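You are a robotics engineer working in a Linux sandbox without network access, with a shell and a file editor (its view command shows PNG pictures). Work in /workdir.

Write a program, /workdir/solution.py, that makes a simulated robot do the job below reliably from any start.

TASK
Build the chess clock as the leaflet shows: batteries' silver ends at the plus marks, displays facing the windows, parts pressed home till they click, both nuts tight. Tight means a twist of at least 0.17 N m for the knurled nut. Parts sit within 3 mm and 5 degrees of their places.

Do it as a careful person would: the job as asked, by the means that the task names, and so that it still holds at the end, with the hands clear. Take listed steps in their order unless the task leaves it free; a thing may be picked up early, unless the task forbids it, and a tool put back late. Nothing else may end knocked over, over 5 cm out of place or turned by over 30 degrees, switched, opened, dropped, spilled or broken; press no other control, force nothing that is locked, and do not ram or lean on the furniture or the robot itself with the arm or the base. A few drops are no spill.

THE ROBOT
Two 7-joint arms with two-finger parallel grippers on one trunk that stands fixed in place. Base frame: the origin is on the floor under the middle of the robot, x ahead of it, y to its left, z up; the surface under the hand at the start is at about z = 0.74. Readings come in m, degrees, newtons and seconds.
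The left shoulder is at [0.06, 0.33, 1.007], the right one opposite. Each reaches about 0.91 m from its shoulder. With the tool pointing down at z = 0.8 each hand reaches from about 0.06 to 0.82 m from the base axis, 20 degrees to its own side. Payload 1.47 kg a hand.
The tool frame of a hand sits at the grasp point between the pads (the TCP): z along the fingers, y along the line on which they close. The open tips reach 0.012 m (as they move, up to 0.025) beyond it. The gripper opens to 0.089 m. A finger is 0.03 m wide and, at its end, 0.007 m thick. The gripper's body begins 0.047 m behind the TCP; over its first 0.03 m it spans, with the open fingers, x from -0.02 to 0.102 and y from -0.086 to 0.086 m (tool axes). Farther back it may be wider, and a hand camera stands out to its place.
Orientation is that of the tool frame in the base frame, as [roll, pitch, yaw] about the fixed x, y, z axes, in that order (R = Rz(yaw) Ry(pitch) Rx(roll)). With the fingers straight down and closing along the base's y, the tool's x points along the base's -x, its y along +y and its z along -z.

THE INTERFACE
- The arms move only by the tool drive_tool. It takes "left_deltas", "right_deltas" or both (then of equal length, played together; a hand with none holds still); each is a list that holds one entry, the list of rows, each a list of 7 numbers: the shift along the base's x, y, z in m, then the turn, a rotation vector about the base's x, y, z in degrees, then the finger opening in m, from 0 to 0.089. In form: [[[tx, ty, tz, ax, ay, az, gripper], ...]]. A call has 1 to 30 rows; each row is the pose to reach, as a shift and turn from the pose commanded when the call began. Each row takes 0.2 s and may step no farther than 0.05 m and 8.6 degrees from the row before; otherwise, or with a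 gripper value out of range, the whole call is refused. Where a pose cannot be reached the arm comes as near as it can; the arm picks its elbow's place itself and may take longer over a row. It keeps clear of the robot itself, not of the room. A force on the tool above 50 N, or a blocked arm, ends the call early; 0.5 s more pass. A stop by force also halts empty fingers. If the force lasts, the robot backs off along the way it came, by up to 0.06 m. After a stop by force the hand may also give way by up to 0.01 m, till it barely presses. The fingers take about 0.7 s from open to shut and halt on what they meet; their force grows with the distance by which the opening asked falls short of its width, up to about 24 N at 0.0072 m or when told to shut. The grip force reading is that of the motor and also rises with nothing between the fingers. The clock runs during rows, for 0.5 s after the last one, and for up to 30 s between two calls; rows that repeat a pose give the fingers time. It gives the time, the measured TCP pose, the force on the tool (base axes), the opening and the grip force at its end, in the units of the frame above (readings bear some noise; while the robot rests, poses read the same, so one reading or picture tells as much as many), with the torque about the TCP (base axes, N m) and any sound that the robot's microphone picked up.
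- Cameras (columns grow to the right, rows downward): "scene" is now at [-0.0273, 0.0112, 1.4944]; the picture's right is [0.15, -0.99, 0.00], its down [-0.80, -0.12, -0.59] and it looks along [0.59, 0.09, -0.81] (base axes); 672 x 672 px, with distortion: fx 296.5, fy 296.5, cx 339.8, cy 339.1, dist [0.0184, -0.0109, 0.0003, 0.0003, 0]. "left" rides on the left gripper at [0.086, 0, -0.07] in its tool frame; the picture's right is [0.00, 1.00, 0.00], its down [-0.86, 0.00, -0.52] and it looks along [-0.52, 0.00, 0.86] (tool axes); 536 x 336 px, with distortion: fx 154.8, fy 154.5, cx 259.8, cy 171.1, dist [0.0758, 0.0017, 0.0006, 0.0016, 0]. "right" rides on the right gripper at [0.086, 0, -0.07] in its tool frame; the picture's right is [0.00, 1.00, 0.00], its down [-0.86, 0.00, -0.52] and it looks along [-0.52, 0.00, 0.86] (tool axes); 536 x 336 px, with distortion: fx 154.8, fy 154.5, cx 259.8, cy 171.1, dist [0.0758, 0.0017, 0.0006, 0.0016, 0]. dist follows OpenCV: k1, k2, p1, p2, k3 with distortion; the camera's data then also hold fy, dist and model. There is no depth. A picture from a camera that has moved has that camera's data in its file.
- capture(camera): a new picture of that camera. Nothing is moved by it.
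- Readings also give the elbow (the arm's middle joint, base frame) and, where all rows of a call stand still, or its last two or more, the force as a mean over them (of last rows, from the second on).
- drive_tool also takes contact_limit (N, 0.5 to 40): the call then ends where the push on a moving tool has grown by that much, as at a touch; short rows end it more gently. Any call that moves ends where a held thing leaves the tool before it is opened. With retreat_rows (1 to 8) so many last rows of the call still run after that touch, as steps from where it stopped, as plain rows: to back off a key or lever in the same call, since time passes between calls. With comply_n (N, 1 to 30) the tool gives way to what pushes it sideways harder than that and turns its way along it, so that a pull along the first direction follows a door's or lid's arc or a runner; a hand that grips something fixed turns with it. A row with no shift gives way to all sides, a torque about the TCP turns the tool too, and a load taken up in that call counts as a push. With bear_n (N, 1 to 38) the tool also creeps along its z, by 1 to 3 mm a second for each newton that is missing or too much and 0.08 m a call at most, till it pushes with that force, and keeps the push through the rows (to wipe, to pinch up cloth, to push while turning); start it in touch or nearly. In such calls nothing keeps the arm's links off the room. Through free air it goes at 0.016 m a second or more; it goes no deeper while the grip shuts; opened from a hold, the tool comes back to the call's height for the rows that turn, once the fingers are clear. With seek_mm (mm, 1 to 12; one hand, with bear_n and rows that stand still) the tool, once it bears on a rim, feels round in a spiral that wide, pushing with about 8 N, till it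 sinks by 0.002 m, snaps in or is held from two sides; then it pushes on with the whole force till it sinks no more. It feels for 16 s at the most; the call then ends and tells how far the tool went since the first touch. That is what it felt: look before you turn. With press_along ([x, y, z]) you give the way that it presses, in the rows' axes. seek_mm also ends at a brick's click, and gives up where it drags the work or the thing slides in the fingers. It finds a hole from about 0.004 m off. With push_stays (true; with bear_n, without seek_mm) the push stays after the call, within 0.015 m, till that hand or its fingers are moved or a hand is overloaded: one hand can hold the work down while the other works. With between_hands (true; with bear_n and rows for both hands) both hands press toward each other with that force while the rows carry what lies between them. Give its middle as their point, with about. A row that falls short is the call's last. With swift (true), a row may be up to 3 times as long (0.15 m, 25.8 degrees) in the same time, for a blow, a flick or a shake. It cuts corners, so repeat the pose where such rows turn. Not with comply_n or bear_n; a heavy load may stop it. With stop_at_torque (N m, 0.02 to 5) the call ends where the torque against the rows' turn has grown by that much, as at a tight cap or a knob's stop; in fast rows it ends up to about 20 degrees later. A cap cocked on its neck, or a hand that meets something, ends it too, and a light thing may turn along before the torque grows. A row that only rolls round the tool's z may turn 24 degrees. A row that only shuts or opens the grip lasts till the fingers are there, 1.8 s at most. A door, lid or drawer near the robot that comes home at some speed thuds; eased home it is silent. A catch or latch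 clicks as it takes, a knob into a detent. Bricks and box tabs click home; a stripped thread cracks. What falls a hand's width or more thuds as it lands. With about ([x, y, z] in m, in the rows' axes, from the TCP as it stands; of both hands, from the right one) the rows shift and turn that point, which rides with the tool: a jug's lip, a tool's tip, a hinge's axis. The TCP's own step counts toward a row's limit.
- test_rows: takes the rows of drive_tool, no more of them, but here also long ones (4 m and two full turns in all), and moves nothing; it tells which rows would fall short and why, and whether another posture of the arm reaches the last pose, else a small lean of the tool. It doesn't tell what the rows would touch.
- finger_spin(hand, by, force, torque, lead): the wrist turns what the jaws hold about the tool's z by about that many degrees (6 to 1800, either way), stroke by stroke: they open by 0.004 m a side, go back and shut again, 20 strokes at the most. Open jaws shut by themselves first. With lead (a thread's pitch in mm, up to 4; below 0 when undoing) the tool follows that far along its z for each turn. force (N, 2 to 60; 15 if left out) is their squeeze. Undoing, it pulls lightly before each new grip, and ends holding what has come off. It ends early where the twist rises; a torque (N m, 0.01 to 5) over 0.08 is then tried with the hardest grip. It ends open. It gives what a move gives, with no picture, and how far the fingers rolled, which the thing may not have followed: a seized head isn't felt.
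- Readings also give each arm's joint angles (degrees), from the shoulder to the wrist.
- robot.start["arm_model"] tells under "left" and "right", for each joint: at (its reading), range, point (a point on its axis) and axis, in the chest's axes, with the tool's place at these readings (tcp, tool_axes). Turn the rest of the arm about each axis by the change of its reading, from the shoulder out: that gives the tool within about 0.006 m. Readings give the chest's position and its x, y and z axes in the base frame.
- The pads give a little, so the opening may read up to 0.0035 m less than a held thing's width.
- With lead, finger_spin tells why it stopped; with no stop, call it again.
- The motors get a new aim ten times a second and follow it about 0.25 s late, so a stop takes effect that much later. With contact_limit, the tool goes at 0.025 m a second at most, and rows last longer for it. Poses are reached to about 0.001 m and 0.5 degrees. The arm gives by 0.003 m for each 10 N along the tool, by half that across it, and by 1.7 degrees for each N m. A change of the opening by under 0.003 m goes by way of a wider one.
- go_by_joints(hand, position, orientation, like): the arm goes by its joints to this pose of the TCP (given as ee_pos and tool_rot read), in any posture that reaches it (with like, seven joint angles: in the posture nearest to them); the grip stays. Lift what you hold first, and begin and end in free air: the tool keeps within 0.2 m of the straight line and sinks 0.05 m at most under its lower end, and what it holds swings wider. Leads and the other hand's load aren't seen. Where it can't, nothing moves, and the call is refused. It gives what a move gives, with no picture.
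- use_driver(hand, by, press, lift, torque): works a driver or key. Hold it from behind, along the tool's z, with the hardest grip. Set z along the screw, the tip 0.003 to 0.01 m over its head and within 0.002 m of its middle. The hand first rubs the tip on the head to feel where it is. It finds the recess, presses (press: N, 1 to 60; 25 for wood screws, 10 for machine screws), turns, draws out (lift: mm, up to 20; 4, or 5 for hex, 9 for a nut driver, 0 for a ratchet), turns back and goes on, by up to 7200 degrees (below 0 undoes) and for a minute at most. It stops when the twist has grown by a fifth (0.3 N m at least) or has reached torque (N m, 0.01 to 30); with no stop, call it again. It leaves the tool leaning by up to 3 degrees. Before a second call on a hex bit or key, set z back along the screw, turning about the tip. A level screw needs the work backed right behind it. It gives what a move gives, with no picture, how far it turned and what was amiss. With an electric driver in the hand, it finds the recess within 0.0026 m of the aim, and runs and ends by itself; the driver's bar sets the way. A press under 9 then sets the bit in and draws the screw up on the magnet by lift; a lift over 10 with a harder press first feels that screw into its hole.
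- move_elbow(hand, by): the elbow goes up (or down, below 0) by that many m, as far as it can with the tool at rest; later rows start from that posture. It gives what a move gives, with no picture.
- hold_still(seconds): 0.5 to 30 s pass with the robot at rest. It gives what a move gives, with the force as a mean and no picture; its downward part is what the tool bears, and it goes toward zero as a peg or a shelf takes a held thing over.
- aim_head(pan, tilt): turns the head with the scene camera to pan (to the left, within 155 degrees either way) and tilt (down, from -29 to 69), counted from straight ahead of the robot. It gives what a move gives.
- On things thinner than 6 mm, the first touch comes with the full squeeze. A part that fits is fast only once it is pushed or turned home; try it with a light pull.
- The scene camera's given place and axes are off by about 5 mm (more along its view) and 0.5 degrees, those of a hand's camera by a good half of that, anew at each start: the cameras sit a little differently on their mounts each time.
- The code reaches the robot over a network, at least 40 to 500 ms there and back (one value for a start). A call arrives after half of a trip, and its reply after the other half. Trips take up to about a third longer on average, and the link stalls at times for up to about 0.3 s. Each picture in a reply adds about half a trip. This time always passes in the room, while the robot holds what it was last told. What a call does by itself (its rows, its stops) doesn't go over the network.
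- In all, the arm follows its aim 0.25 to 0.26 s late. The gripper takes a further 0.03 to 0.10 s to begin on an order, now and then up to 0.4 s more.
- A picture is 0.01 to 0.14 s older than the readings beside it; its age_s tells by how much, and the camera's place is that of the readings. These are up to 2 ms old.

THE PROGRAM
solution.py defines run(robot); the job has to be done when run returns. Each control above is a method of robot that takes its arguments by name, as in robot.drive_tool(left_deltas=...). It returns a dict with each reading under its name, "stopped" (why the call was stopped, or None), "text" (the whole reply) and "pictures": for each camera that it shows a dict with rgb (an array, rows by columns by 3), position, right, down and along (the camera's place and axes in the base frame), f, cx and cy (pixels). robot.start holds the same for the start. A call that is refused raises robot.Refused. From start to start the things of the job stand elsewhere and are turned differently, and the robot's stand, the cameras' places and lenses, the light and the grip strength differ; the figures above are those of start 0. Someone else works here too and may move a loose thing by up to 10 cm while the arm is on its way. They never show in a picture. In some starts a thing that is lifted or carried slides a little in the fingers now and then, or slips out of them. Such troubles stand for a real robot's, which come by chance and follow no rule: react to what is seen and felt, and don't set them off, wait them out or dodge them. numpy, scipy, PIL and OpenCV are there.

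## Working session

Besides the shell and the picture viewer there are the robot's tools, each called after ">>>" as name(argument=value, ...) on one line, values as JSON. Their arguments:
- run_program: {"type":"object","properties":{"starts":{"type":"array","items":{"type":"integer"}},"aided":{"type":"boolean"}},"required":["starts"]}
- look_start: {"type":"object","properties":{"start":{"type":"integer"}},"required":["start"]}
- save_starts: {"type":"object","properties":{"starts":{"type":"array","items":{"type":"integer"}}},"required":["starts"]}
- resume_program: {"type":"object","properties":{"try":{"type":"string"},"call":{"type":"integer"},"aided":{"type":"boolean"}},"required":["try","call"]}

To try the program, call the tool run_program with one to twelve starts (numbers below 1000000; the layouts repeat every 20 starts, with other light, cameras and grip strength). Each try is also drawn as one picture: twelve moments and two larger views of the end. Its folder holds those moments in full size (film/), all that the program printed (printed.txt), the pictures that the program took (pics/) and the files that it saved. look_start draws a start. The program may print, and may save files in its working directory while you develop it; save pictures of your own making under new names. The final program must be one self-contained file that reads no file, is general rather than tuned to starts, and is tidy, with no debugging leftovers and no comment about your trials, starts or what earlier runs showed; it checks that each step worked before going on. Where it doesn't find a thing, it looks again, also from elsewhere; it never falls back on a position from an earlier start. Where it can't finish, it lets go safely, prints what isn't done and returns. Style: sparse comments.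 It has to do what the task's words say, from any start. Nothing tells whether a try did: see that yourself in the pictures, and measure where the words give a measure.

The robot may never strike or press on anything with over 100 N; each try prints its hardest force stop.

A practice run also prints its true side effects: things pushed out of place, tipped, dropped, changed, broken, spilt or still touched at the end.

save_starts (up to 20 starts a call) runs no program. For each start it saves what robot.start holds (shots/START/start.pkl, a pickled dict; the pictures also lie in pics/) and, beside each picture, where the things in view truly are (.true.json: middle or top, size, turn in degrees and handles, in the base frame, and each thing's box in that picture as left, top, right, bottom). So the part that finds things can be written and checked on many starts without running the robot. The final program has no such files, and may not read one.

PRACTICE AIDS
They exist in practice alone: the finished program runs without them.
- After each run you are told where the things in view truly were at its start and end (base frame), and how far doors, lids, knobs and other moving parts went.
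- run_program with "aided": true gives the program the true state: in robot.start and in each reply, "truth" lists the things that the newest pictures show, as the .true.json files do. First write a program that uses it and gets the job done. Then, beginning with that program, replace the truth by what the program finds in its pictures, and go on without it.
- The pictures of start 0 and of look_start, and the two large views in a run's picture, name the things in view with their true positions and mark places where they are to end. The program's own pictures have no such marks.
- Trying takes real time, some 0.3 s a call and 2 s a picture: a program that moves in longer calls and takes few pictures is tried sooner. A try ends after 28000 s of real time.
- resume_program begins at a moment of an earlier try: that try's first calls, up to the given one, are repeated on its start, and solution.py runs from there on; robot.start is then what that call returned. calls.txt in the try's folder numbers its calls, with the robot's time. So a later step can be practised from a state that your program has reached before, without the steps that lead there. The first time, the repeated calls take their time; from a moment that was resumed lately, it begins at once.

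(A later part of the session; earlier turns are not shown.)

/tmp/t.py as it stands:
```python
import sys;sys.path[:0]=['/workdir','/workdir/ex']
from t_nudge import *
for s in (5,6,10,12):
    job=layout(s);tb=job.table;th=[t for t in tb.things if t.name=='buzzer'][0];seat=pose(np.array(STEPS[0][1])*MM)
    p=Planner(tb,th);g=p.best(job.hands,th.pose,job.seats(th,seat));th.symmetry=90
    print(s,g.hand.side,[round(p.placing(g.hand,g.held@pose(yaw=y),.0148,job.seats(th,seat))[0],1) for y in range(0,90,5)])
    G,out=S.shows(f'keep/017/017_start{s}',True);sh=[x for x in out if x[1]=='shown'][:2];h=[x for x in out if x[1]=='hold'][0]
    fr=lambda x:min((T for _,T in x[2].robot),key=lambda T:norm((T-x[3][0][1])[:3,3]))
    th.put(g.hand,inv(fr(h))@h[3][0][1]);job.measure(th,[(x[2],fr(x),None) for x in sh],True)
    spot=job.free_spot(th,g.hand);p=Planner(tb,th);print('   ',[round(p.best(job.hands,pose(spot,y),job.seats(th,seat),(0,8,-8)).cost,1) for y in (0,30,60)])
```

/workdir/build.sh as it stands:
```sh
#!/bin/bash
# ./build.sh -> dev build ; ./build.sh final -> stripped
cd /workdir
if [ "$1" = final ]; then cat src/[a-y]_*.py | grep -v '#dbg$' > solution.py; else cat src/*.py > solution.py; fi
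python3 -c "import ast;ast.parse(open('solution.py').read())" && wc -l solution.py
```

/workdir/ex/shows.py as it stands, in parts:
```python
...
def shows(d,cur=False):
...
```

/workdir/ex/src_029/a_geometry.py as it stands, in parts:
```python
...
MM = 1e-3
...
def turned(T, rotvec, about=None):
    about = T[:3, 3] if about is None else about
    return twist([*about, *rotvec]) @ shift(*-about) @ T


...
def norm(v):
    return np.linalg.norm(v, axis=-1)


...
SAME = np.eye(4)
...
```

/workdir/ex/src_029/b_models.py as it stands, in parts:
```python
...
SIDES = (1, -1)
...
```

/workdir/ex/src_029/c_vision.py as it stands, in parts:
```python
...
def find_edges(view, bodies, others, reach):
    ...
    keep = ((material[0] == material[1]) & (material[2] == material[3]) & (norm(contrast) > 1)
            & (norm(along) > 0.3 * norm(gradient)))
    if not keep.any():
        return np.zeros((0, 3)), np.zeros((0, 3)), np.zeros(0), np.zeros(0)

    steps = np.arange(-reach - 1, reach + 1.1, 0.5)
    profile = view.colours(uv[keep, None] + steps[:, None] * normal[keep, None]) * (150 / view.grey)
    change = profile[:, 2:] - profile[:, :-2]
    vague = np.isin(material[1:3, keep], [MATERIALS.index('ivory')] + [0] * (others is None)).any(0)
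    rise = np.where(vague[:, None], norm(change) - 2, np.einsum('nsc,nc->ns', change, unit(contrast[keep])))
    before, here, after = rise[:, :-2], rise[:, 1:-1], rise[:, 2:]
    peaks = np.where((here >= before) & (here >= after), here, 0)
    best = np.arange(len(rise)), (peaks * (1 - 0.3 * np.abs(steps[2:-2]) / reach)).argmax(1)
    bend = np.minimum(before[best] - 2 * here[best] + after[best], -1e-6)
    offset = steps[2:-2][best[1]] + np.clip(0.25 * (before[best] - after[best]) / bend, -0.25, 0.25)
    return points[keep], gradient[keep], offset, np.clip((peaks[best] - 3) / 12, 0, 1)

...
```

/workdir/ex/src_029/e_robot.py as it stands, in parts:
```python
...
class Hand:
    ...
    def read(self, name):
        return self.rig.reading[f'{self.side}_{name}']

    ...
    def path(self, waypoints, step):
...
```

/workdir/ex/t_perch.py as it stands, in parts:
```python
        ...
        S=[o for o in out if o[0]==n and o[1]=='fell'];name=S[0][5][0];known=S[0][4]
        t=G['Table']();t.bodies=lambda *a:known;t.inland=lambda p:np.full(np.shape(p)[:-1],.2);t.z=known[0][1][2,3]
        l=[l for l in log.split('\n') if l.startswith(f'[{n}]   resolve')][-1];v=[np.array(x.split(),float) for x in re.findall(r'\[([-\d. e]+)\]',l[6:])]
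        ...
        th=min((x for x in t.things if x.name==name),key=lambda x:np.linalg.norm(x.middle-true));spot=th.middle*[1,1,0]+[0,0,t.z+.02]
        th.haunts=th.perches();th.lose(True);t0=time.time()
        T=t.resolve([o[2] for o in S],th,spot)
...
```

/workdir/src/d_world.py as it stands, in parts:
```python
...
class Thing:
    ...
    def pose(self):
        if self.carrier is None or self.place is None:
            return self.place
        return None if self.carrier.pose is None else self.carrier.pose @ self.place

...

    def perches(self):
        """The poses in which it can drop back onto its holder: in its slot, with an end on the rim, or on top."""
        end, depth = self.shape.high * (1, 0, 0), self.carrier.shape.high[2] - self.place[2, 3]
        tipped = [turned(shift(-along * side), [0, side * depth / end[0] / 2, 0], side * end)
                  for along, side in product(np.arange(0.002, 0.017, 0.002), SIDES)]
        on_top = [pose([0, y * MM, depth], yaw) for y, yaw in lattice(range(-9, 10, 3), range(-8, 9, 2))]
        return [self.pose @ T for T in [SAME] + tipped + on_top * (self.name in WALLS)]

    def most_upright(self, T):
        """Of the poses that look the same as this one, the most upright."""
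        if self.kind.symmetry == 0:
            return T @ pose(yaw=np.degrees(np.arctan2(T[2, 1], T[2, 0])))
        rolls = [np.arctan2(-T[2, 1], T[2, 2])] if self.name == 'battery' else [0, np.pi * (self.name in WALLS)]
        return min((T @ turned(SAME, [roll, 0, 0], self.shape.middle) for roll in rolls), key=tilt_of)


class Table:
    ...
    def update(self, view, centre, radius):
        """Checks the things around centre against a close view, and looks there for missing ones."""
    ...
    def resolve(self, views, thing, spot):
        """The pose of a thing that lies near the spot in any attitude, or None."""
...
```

View /workdir/v/a.png

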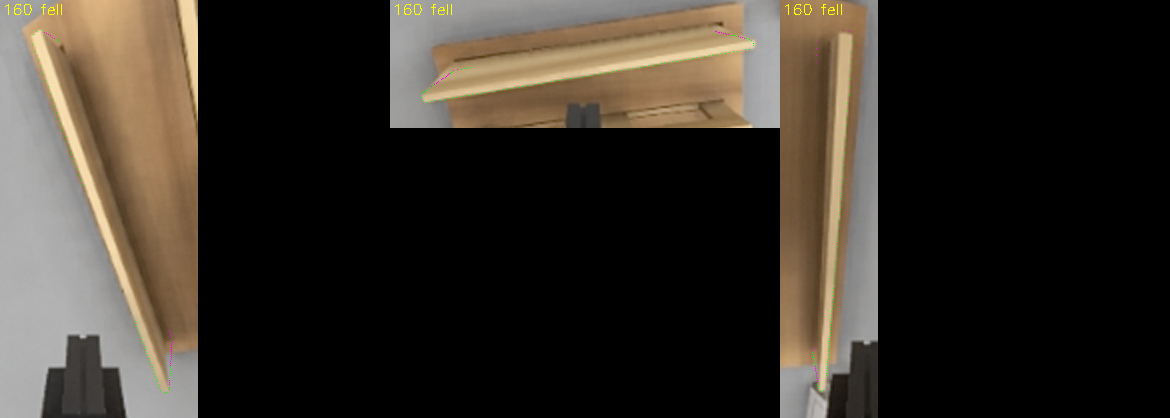

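```bash
cd /workdir && cp src/d_world.py /tmp/d_keep.py && sed -i 's/ + on_top \* (self.name in WALLS)\]/]/' src/d_world.py && OMP_NUM_THREADS=1 python3 ex/t_perch.py 030_12:160 030_1:159,177 2>&1 | cut -c1-160; cp /tmp/d_keep.py src/d_world.py; cp src/c_vision.py /tmp/c_keep.py; sed -i "s/\[MATERIALS.index('ivory')\] + \[0\]/[MATERIALS.index('ivory'), MATERIALS.index('rack')] + [0]/" src/c_vision.py; (OMP_NUM_THREADS=1 python3 ex/t_perch.py 030_0:143,206,222,236 030_2:157 030_7:85,134 > /tmp/a.txt 2>&1 &) ; OMP_NUM_THREADS=1 python3 ex/t_perch.py 030_1:159,177,288,303 030_12:160,209 2>&1 | cut -c1-160; cut -c1-160 /tmp/a.txt; cp /tmp/c_keep.py src/c_vision.py
```

```text
030_start12 160 long panel 0.1 2.16 0.46 578 0.02 180 [-1.4182  2.9431 -5.5734] False 10
030_start1 159 window panel 0 2.45 0.81 671 0.03 177 [ 1.4762 -0.3229  1.3659] True 16
030_start1 177 window panel 0.1 2.04 0.34 598 -0.0 0 [-3.7455  0.0695  0.0627] False 13
030_start1 159 window panel 0.12 2.55 0.8 651 0.03 0 [ 0.0022 -0.0336  0.0627] True 35
030_start1 177 window panel 0.1 2.35 0.66 564 0.02 0 [0.1116 0.2307 0.0627] False 28
030_start1 288 short panel 0.12 2.47 0.9 302 0.05 10 [-0.2444  0.1483 -0.5663] True 16
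030_start1 303 short panel 0 2.39 0.96 287 0.03 10 [-0.1895  0.0137  0.3691] True 16
030_start12 160 long panel 0.12 2.23 0.51 577 0.02 0 [-1.3889  1.3002 -5.5734] False 19
030_start12 209 short panel 0.12 2.48 0.92 297 0.05 10 [-0.0371  0.3184  0.4839] True 14
030_start0 143 long panel 0.12 2.52 0.95 316 0.06 4 [-0.5236 -0.7207 -0.1024] True 19
030_start0 206 short panel 0 2.33 0.88 306 0.05 12 [ 0.0296 -0.269  -0.0522] True 18
030_start0 222 short panel 0.12 2.2 0.66 288 0.01 10 [-0.1312  0.833  -1.6869] False 16
030_start0 236 short panel 0 2.27 0.88 252 0.02 12 [-0.5834 -0.0617 -0.3751] True 15
030_start2 157 long panel 0.12 2.51 0.92 352 0.02 4 [ 0.0135 -0.7763 -0.6748] True 16
030_start7 85 display 0.12 2.68 0.99 507 0.05 7 [0.4529 0.1364 0.5643] True 14
030_start7 134 window panel 0.12 2.72 0.94 745 0.03 0 [ 0.3185 -0.8898  0.1221] True 27
```

```bash
cd /workdir && sed 's/^        T=t.resolve.*/        shots=[(o[2],G["SAME"],known) for o in S];R=[G["fit"]([(th.shape,G["SAME"])],H,shots,sl) for H in th.haunts[:7] for sl in (G["ON_TABLE"],G["ANY_WAY"])];[print(round(r.support,2),r.count,(true-G["carry"](r.pose,th.shape.middle))*1000,np.degrees(G["rotvec_of"](np.linalg.inv(th.haunts[0])@r.pose))) for r in R];b=min(R[2::2],key=lambda r:-r.support);tl.save("a",tl.grid([tl.overlay(G,o[2],[(th.shape,b.pose)],known,k=3) for o in S],3));sys.exit()/' ex/t_perch.py > /tmp/t.py; OMP_NUM_THREADS=1 python3 /tmp/t.py 030_12:160
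```

```text
0.11 323 [-1.1412 -0.1446  6.4266] [ 0.      0.     -0.5511]
0.49 279 [-2.6472  0.9864 19.5912] [0.907  3.7652 0.8034]
0.18 313 [-0.9456 -0.2928  0.3527] [ 0.0014  4.2181 -0.0371]
0.36 271 [-2.3961  0.8512 13.5717] [-2.9533  5.5503  0.6879]
0.2 276 [-0.91   -1.4696  0.3527] [-0.0225 -4.2181 -0.6105]
0.24 324 [-1.4414 -0.6007  4.7071] [ 1.4515 -8.6614 -0.6033]
0.17 321 [-1.1265 -2.3143  0.2056] [ 0.0064  4.2181 -0.1736]
0.22 281 [-1.5247 -1.6    11.7358] [-3.0693  3.5835 -0.0789]
0.16 283 [-1.167   2.7997  0.2056] [-0.0193 -4.2181 -0.5251]
0.27 332 [-1.4865  2.9368  4.3338] [ 1.1452 -9.7364 -0.2544]
0.15 327 [-1.1873 -3.8699  0.0584] [ 0.005   4.2181 -0.1347]
0.23 279 [-2.108  -3.8456 11.2641] [-0.8162  3.1285 -0.3058]
0.17 282 [-1.6211  5.1215  0.0584] [-0.0265 -4.218  -0.7206]
0.24 324 [-1.7623  4.7795  4.1473] [ 1.2979 -9.6176 -0.3283]
```

View /workdir/v/a.png

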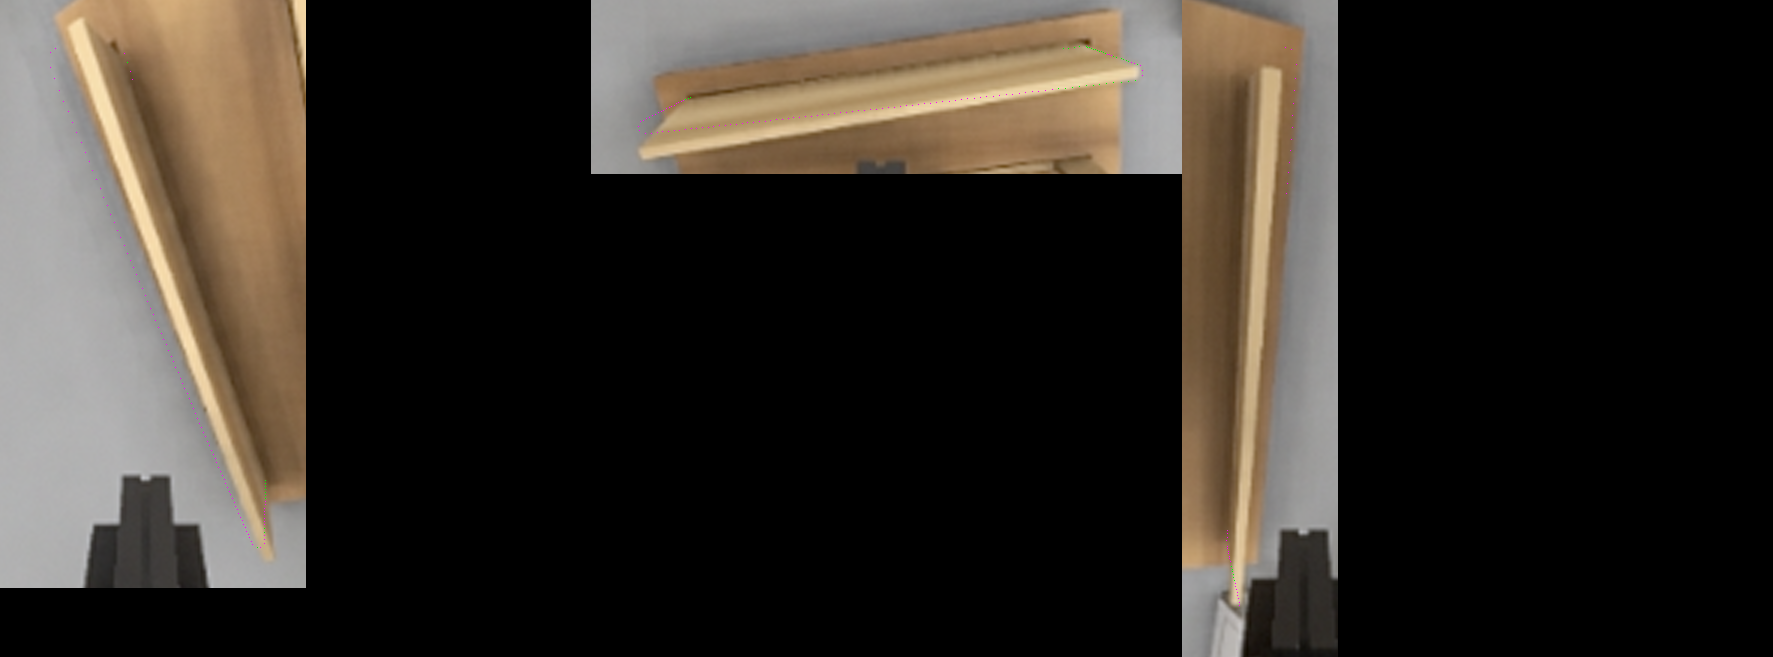

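```bash
cd /workdir && python3 - <<'E'
s=open('src/d_world.py').read()
a=s.index('    def perches(self):');b=s.index('    def most_upright')
s=s[:a]+'''    def perches(self):
        """The poses in which it can drop back into its holder's slot: right in, or with one end on the rim."""
        end, depth = self.shape.high * (1, 0, 0), self.carrier.shape.high[2] - self.place[2, 3]
        tipped = [turned(pose([-along * side * MM, 0, 0], roll=roll), [0, side * depth / end[0] / 2, 0], side * end)
                  for along, side, roll in product((2, 5, 8, 12), SIDES, (0, 4, -4, 8, -8))]
        return [self.pose @ T for T in [SAME] + tipped]

'''+s[b:]
open('src/d_world.py','w').write(s)
E
(OMP_NUM_THREADS=1 python3 ex/t_perch.py 030_0:93,143,206,222,236 030_2:91,157,212 030_7:85,134,192 > /tmp/a.txt 2>&1 &) ; OMP_NUM_THREADS=1 python3 ex/t_perch.py 030_1:86,159,177,288,303 030_12:160,209 030_13:93,138,215 2>&1 | cut -c1-160; sleep 10; cut -c1-160 /tmp/a.txt
```

```text
030_start1 86 display 0.12 2.05 0.35 604 -0.06 10 [ 26.7333   1.769  -16.5486] False 19
030_start1 159 window panel 0 2.45 0.81 671 0.03 177 [ 1.4762 -0.3229  1.3659] True 24
030_start1 177 window panel 0.1 2.04 0.34 598 -0.0 0 [-3.7455  0.0695  0.0627] False 23
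030_start1 288 short panel 0.12 2.45 0.89 300 0.05 10 [-0.2207  0.2409 -0.3948] True 16
030_start1 303 short panel 0.12 2.44 0.89 293 0.03 10 [-0.2886 -0.052  -0.3948] True 13
030_start12 160 long panel 0.12 2.43 0.84 328 0.08 9 [-0.2674 -0.3404  0.5953] True 16
030_start12 209 short panel 0.12 2.35 0.79 301 0.05 10 [-0.1103  0.4875 -0.0308] True 13
030_start13 93 display 0.12 2.6 0.96 414 0.05 0 [0.1477 0.4906 0.287 ] True 22
030_start13 138 window panel 0.12 2.58 0.85 617 0.01 0 [-0.1841  0.2949  0.287 ] True 24
030_start13 215 short panel 0 2.66 0.95 503 0.53 67 [ 0.0718 -0.0561 -0.0711] True 12
030_start0 93 display 0.12 2.6 0.99 371 0.03 0 [-0.22   -0.5297 -0.0285] True 21
030_start0 143 long panel 0.12 2.51 0.94 317 0.06 4 [-0.538  -0.7862 -0.3231] True 14
030_start0 206 short panel 0 2.29 0.85 306 0.04 12 [-0.12   -0.3001 -0.0559] True 13
030_start0 222 short panel 0.12 2.16 0.62 288 0.01 10 [-0.2552  0.7741 -1.6869] False 12
030_start0 236 short panel 0 2.24 0.85 251 0.02 12 [-0.6002 -0.1994 -0.3918] True 15
030_start2 91 display 0 2.71 0.96 595 0.5 102 [-0.0849 -0.1162 -0.2065] True 20
030_start2 157 long panel 0.12 2.46 0.87 350 0.02 4 [ 0.0084 -0.6813 -0.6013] True 14
030_start2 212 short panel 0 2.7 1.0 503 0.49 117 [0.0075 0.3728 0.1434] True 12
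030_start7 85 display 0.12 2.68 0.99 506 0.05 7 [0.4473 0.1183 0.6794] True 21
030_start7 134 window panel 0.12 2.67 0.89 744 0.03 0 [ 0.3166 -0.8803  0.1221] True 25
030_start7 192 short panel 0 2.69 1.0 503 0.46 116 [-0.1686 -0.5705 -0.2595] True 12
```

```bash
cd /workdir && sed 's/lambda p:np.full(np.shape(p)\[:-1\],.2)/lambda p:np.minimum(p[...,0]-.28,.2)/' ex/t_perch.py > /tmp/t.py; OMP_NUM_THREADS=1 python3 /tmp/t.py 030_1:86; sed -i 's/th.perches()/th.perches()[:1]/' /tmp/t.py;  OMP_NUM_THREADS=1 python3 /tmp/t.py 030_1:86; grep "LOST display" keep/030/030_start1/log.txt
```

```text
030_start1 86 display 0 2.8 0.91 1375 0.27 109 [-0.1005 -0.064  -0.2891] True 15
030_start1 86 display 0 2.8 0.91 1375 0.27 109 [-0.1005 -0.064  -0.2891] True 9
[72] LOST display [0.3519 0.0708 0.8222]
```

```bash
cd /workdir && cat > ex/t_polish.py <<'E'
import sys,time,re;sys.path[:0]=['/workdir','/workdir/ex']
import tl,numpy as np
from shows import shows
np.set_printoptions(precision=1,suppress=True)
for d in sys.argv[1:]:
    log=open(d+'/log.txt').read().split('\n')
    if not any(' resolve ' in l for l in log):continue
    G,out=shows(d,True);L=[]
    G.update(_log=lambda *a:L.append(a),_show=lambda *a:0,_true=lambda *a:'')
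    for n in sorted({o[0] for o in out if o[1]=='fell'})[:7]:
        S=[o for o in out if o[0]==n and o[1]=='fell'];name=S[0][5][0];known=S[0][4]
        t=G['Table']();t.bodies=lambda *a:known;x0=known[0][1][0,3]-.22;t.inland=lambda p:np.minimum(p[...,0]-x0,.2);t.z=known[0][1][2,3]
        i=[i for i,l in enumerate(log) if l.startswith(f'[{n}]   resolve')][-1];l=log[i];v=np.array(re.findall(r'\[([-\d. e]+)\]',l[6:])[0].split(),float)
        th=G['Thing'](name);th.haunts=[S[0][3][0][1]]*(l.split()[2]=='0.12')
        T=t.resolve([o[2] for o in S],th,v*[1,1,0]+[0,0,t.z+.02])
        print(d[9:],n,name,'|',*l.split()[2:5],l.split(']')[2].split()[0],'FOUND' in log[i+1],'|',*L[-1][1:4],L[-1][7],round(np.linalg.norm(v-L[-1][6])*1000,1),T is not None,flush=True)
E
(OMP_NUM_THREADS=1 timeout 500 python3 ex/t_polish.py keep/026/* keep/028/028_start3 > /tmp/a.txt 2>&1 &) ; OMP_NUM_THREADS=1 timeout 500 python3 ex/t_polish.py keep/025/* keep/028/028_start6 keep/027/027_start9 2>&1 | cut -c1-160; cut -c1-160 /tmp/a.txt
```

```text
025_start1024 239 battery | 0.1 2.65 0.86 90 True | 0.1 2.65 0.85 180 0.0 True
025_start1024 265 battery | 0.1 2.57 0.79 90 True | 0.1 2.57 0.79 90 0.0 True
025_start1024 461 top panel | 0.1 2.64 0.79 0 True | 0.1 2.66 0.8 0 0.1 True
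025_start1025 442 nut | 0.1 2.79 0.94 0 True | 0.1 2.79 0.94 0 0.1 True
025_start1025 473 nut | 0.1 1.73 0.0 0 False | 0.1 1.73 0.0 0 7.0 False
025_start1025 489 nut | 0.1 2.66 0.8 0 True | 0.1 2.65 0.8 0 0.1 True
025_start1025 519 nut | 0.1 2.77 0.91 0 True | 0.1 2.76 0.91 0 0.1 True
025_start1025 552 nut | 0.1 2.64 0.89 180 True | 0.1 2.64 0.88 180 0.0 True
025_start1025 594 nut | 0.1 2.49 0.77 0 True | 0.1 2.48 0.76 0 0.0 True
025_start1025 636 nut | 0.1 2.78 0.93 0 True | 0.1 2.78 0.93 0 0.0 True
025_start1032 88 buzzer | 0.1 1.65 0.02 90 False | 0.1 1.66 0.01 90 6.1 False
025_start1032 106 buzzer | 0.1 1.69 0.74 0 False | 0 1.76 0.95 178 3.3 False
025_start1032 121 buzzer | 0.1 2.84 0.99 90 True | 0.1 2.84 0.99 90 0.0 True
025_start1032 204 timer | 0.1 2.61 0.84 180 True | 0.1 2.61 0.84 180 0.0 True
025_start1032 405 short panel | 0.12 2.26 0.76 0 False | 0.12 2.26 0.76 0 0.0 True
025_start1032 424 short panel | 0.12 2.37 0.82 0 True | 0.12 2.37 0.82 0 0.0 True
025_start1033 433 nut | 0.1 1.72 0.0 0 False | 0.1 1.72 0.0 0 14.9 False
025_start1033 457 nut | 0.1 2.7 0.92 180 True | 0.1 2.7 0.91 180 0.0 True
025_start1033 486 nut | 0.1 2.76 0.98 180 True | 0.1 2.76 0.98 180 0.0 True
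025_start1033 534 nut | 0.1 2.77 0.92 0 True | 0.1 2.77 0.91 0 0.0 True
025_start1035 236 display | 0.12 2.49 0.78 0 False | 0.12 2.49 0.78 0 0.1 True
028_start6 79 buzzer | 0.1 2.74 0.98 0 True | 0.1 2.74 0.98 0 0.1 True
028_start6 121 buzzer | 0.1 2.39 0.74 90 True | 0.1 2.39 0.74 90 0.0 True
028_start6 153 buzzer | 0 2.14 0.36 90 False | 0 2.19 0.41 86 1.7 False
028_start6 173 buzzer | 0 2.13 0.37 171 False | 0 2.12 0.35 169 0.1 False
028_start6 188 buzzer | 0.1 2.17 0.37 90 False | 0 2.1 0.33 78 50.8 False
028_start6 202 buzzer | 0 1.86 0.31 92 False | 0 1.85 0.33 88 29.4 False
028_start6 218 buzzer | 0.1 2.21 0.38 90 False | 0.1 2.17 0.36 90 0.8 False
027_start9 92 buzzer | 0.1 2.46 0.76 90 True | 0.1 2.44 0.74 90 0.0 True
027_start9 109 buzzer | 0.1 2.31 0.67 90 True | 0.1 2.32 0.68 90 0.0 True
027_start9 132 buzzer | 0.1 2.3 0.66 90 True | 0.1 2.29 0.65 90 0.0 True
027_start9 165 buzzer | 0.1 2.18 0.56 90 True | 0.1 2.19 0.57 90 0.1 True
027_start9 186 buzzer | 0.1 2.35 0.72 90 True | 0.1 2.34 0.71 90 0.1 True
026_start1021 96 buzzer | 0.1 2.79 0.97 90 True | 0.1 2.79 0.97 90 0.1 True
026_start1021 212 battery | 0 2.56 0.95 142 True | 0 2.56 0.94 52 0.1 True
026_start1023 88 buzzer | 0.1 2.73 0.99 0 True | 0.1 2.73 0.99 0 0.0 True
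026_start1023 126 buzzer | 0.1 2.79 1.0 0 True | 0.1 2.79 1.0 0 0.0 True
026_start1023 162 buzzer | 0.1 2.79 1.0 0 True | 0.1 2.79 1.0 0 0.0 True
026_start1031 254 display | 0.12 2.53 0.83 0 False | 0.12 2.53 0.83 0 0.0 True
026_start1052 90 buzzer | 0.1 2.77 1.0 0 True | 0.1 2.76 1.0 0 0.0 True
026_start1052 288 display | 0.1 2.05 0.33 180 False | 0.1 1.72 0.31 90 43.1 False
026_start1052 305 display | 0.1 2.69 0.83 90 True | 0.1 2.69 0.83 90 0.2 True
026_start1052 419 short panel | 0.12 2.37 0.83 0 True | 0.12 2.38 0.83 0 0.1 True
028_start3 117 buzzer | 0.1 1.77 0.26 90 False | 0.1 1.79 0.3 90 0.8 False
028_start3 137 buzzer | 0.1 1.78 0.15 90 False | 0 1.96 0.47 91 17.7 False
028_start3 151 buzzer | 0.1 2.77 0.92 90 True | 0.1 2.77 0.92 90 0.1 True
028_start3 173 buzzer | 0.1 2.74 0.9 90 True | 0.1 2.76 0.92 90 0.0 True
028_start3 196 buzzer | 0.1 1.66 0.01 90 False | 0.1 1.66 0.01 90 4.5 False
028_start3 214 buzzer | 0.1 2.8 0.94 90 True | 0.1 2.79 0.94 90 0.1 True
028_start3 256 buzzer | 0.1 2.74 0.9 90 True | 0.1 2.73 0.89 90 0.1 True
```

```bash
cd /workdir && ./build.sh final; awk 'length>120' solution.py | wc -l; python3 -c "import solution; print('ok')"; grep -c "_log\|_show\|_true\|dbg\|open(\|_PLANS" solution.py; rm -rf ex/src_031; cp -r src ex/src_031; cp solution.py ex/final_031.py; diff ex/final_029.py solution.py
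```

```text
1923 solution.py
0
ok
0
643a644,650
>     def perches(self):
>         """The poses in which it can drop back into its holder's slot: right in, or with one end on the rim."""
>         end, depth = self.shape.high * (1, 0, 0), self.carrier.shape.high[2] - self.place[2, 3]
>         tipped = [turned(pose([-along * side * MM, 0, 0], roll=roll), [0, side * depth / end[0] / 2, 0], side * end)
>                   for along, side, roll in product((2, 5, 8, 12), SIDES, (0, 4, -4, 8, -8))]
>         return [self.pose @ T for T in [SAME] + tipped]
> 
824a832,833
>         options += [(0, fit([(shape, SAME)], result.pose, shots, ANY_WAY, (5, 4, 3, 3, 2, 2)))
>                     for _, result in sorted(options, key=merit)[-10:]]
828c837,838
<         if best.count > 80 and best.support + min(2 * score(best.pose), 0.3) > 0.85:
---
>         colour = np.clip(2 * score(best.pose), 0.13 if thing.name in WALLS else -1, 0.3)    # wood on wood shows none
>         if best.count > 80 and best.support + colour > 0.85:
1460c1470
<         thing.haunts += [thing.pose] * (thing.carrier is not None)
---
>         thing.haunts += thing.perches() if thing.carrier else []
```

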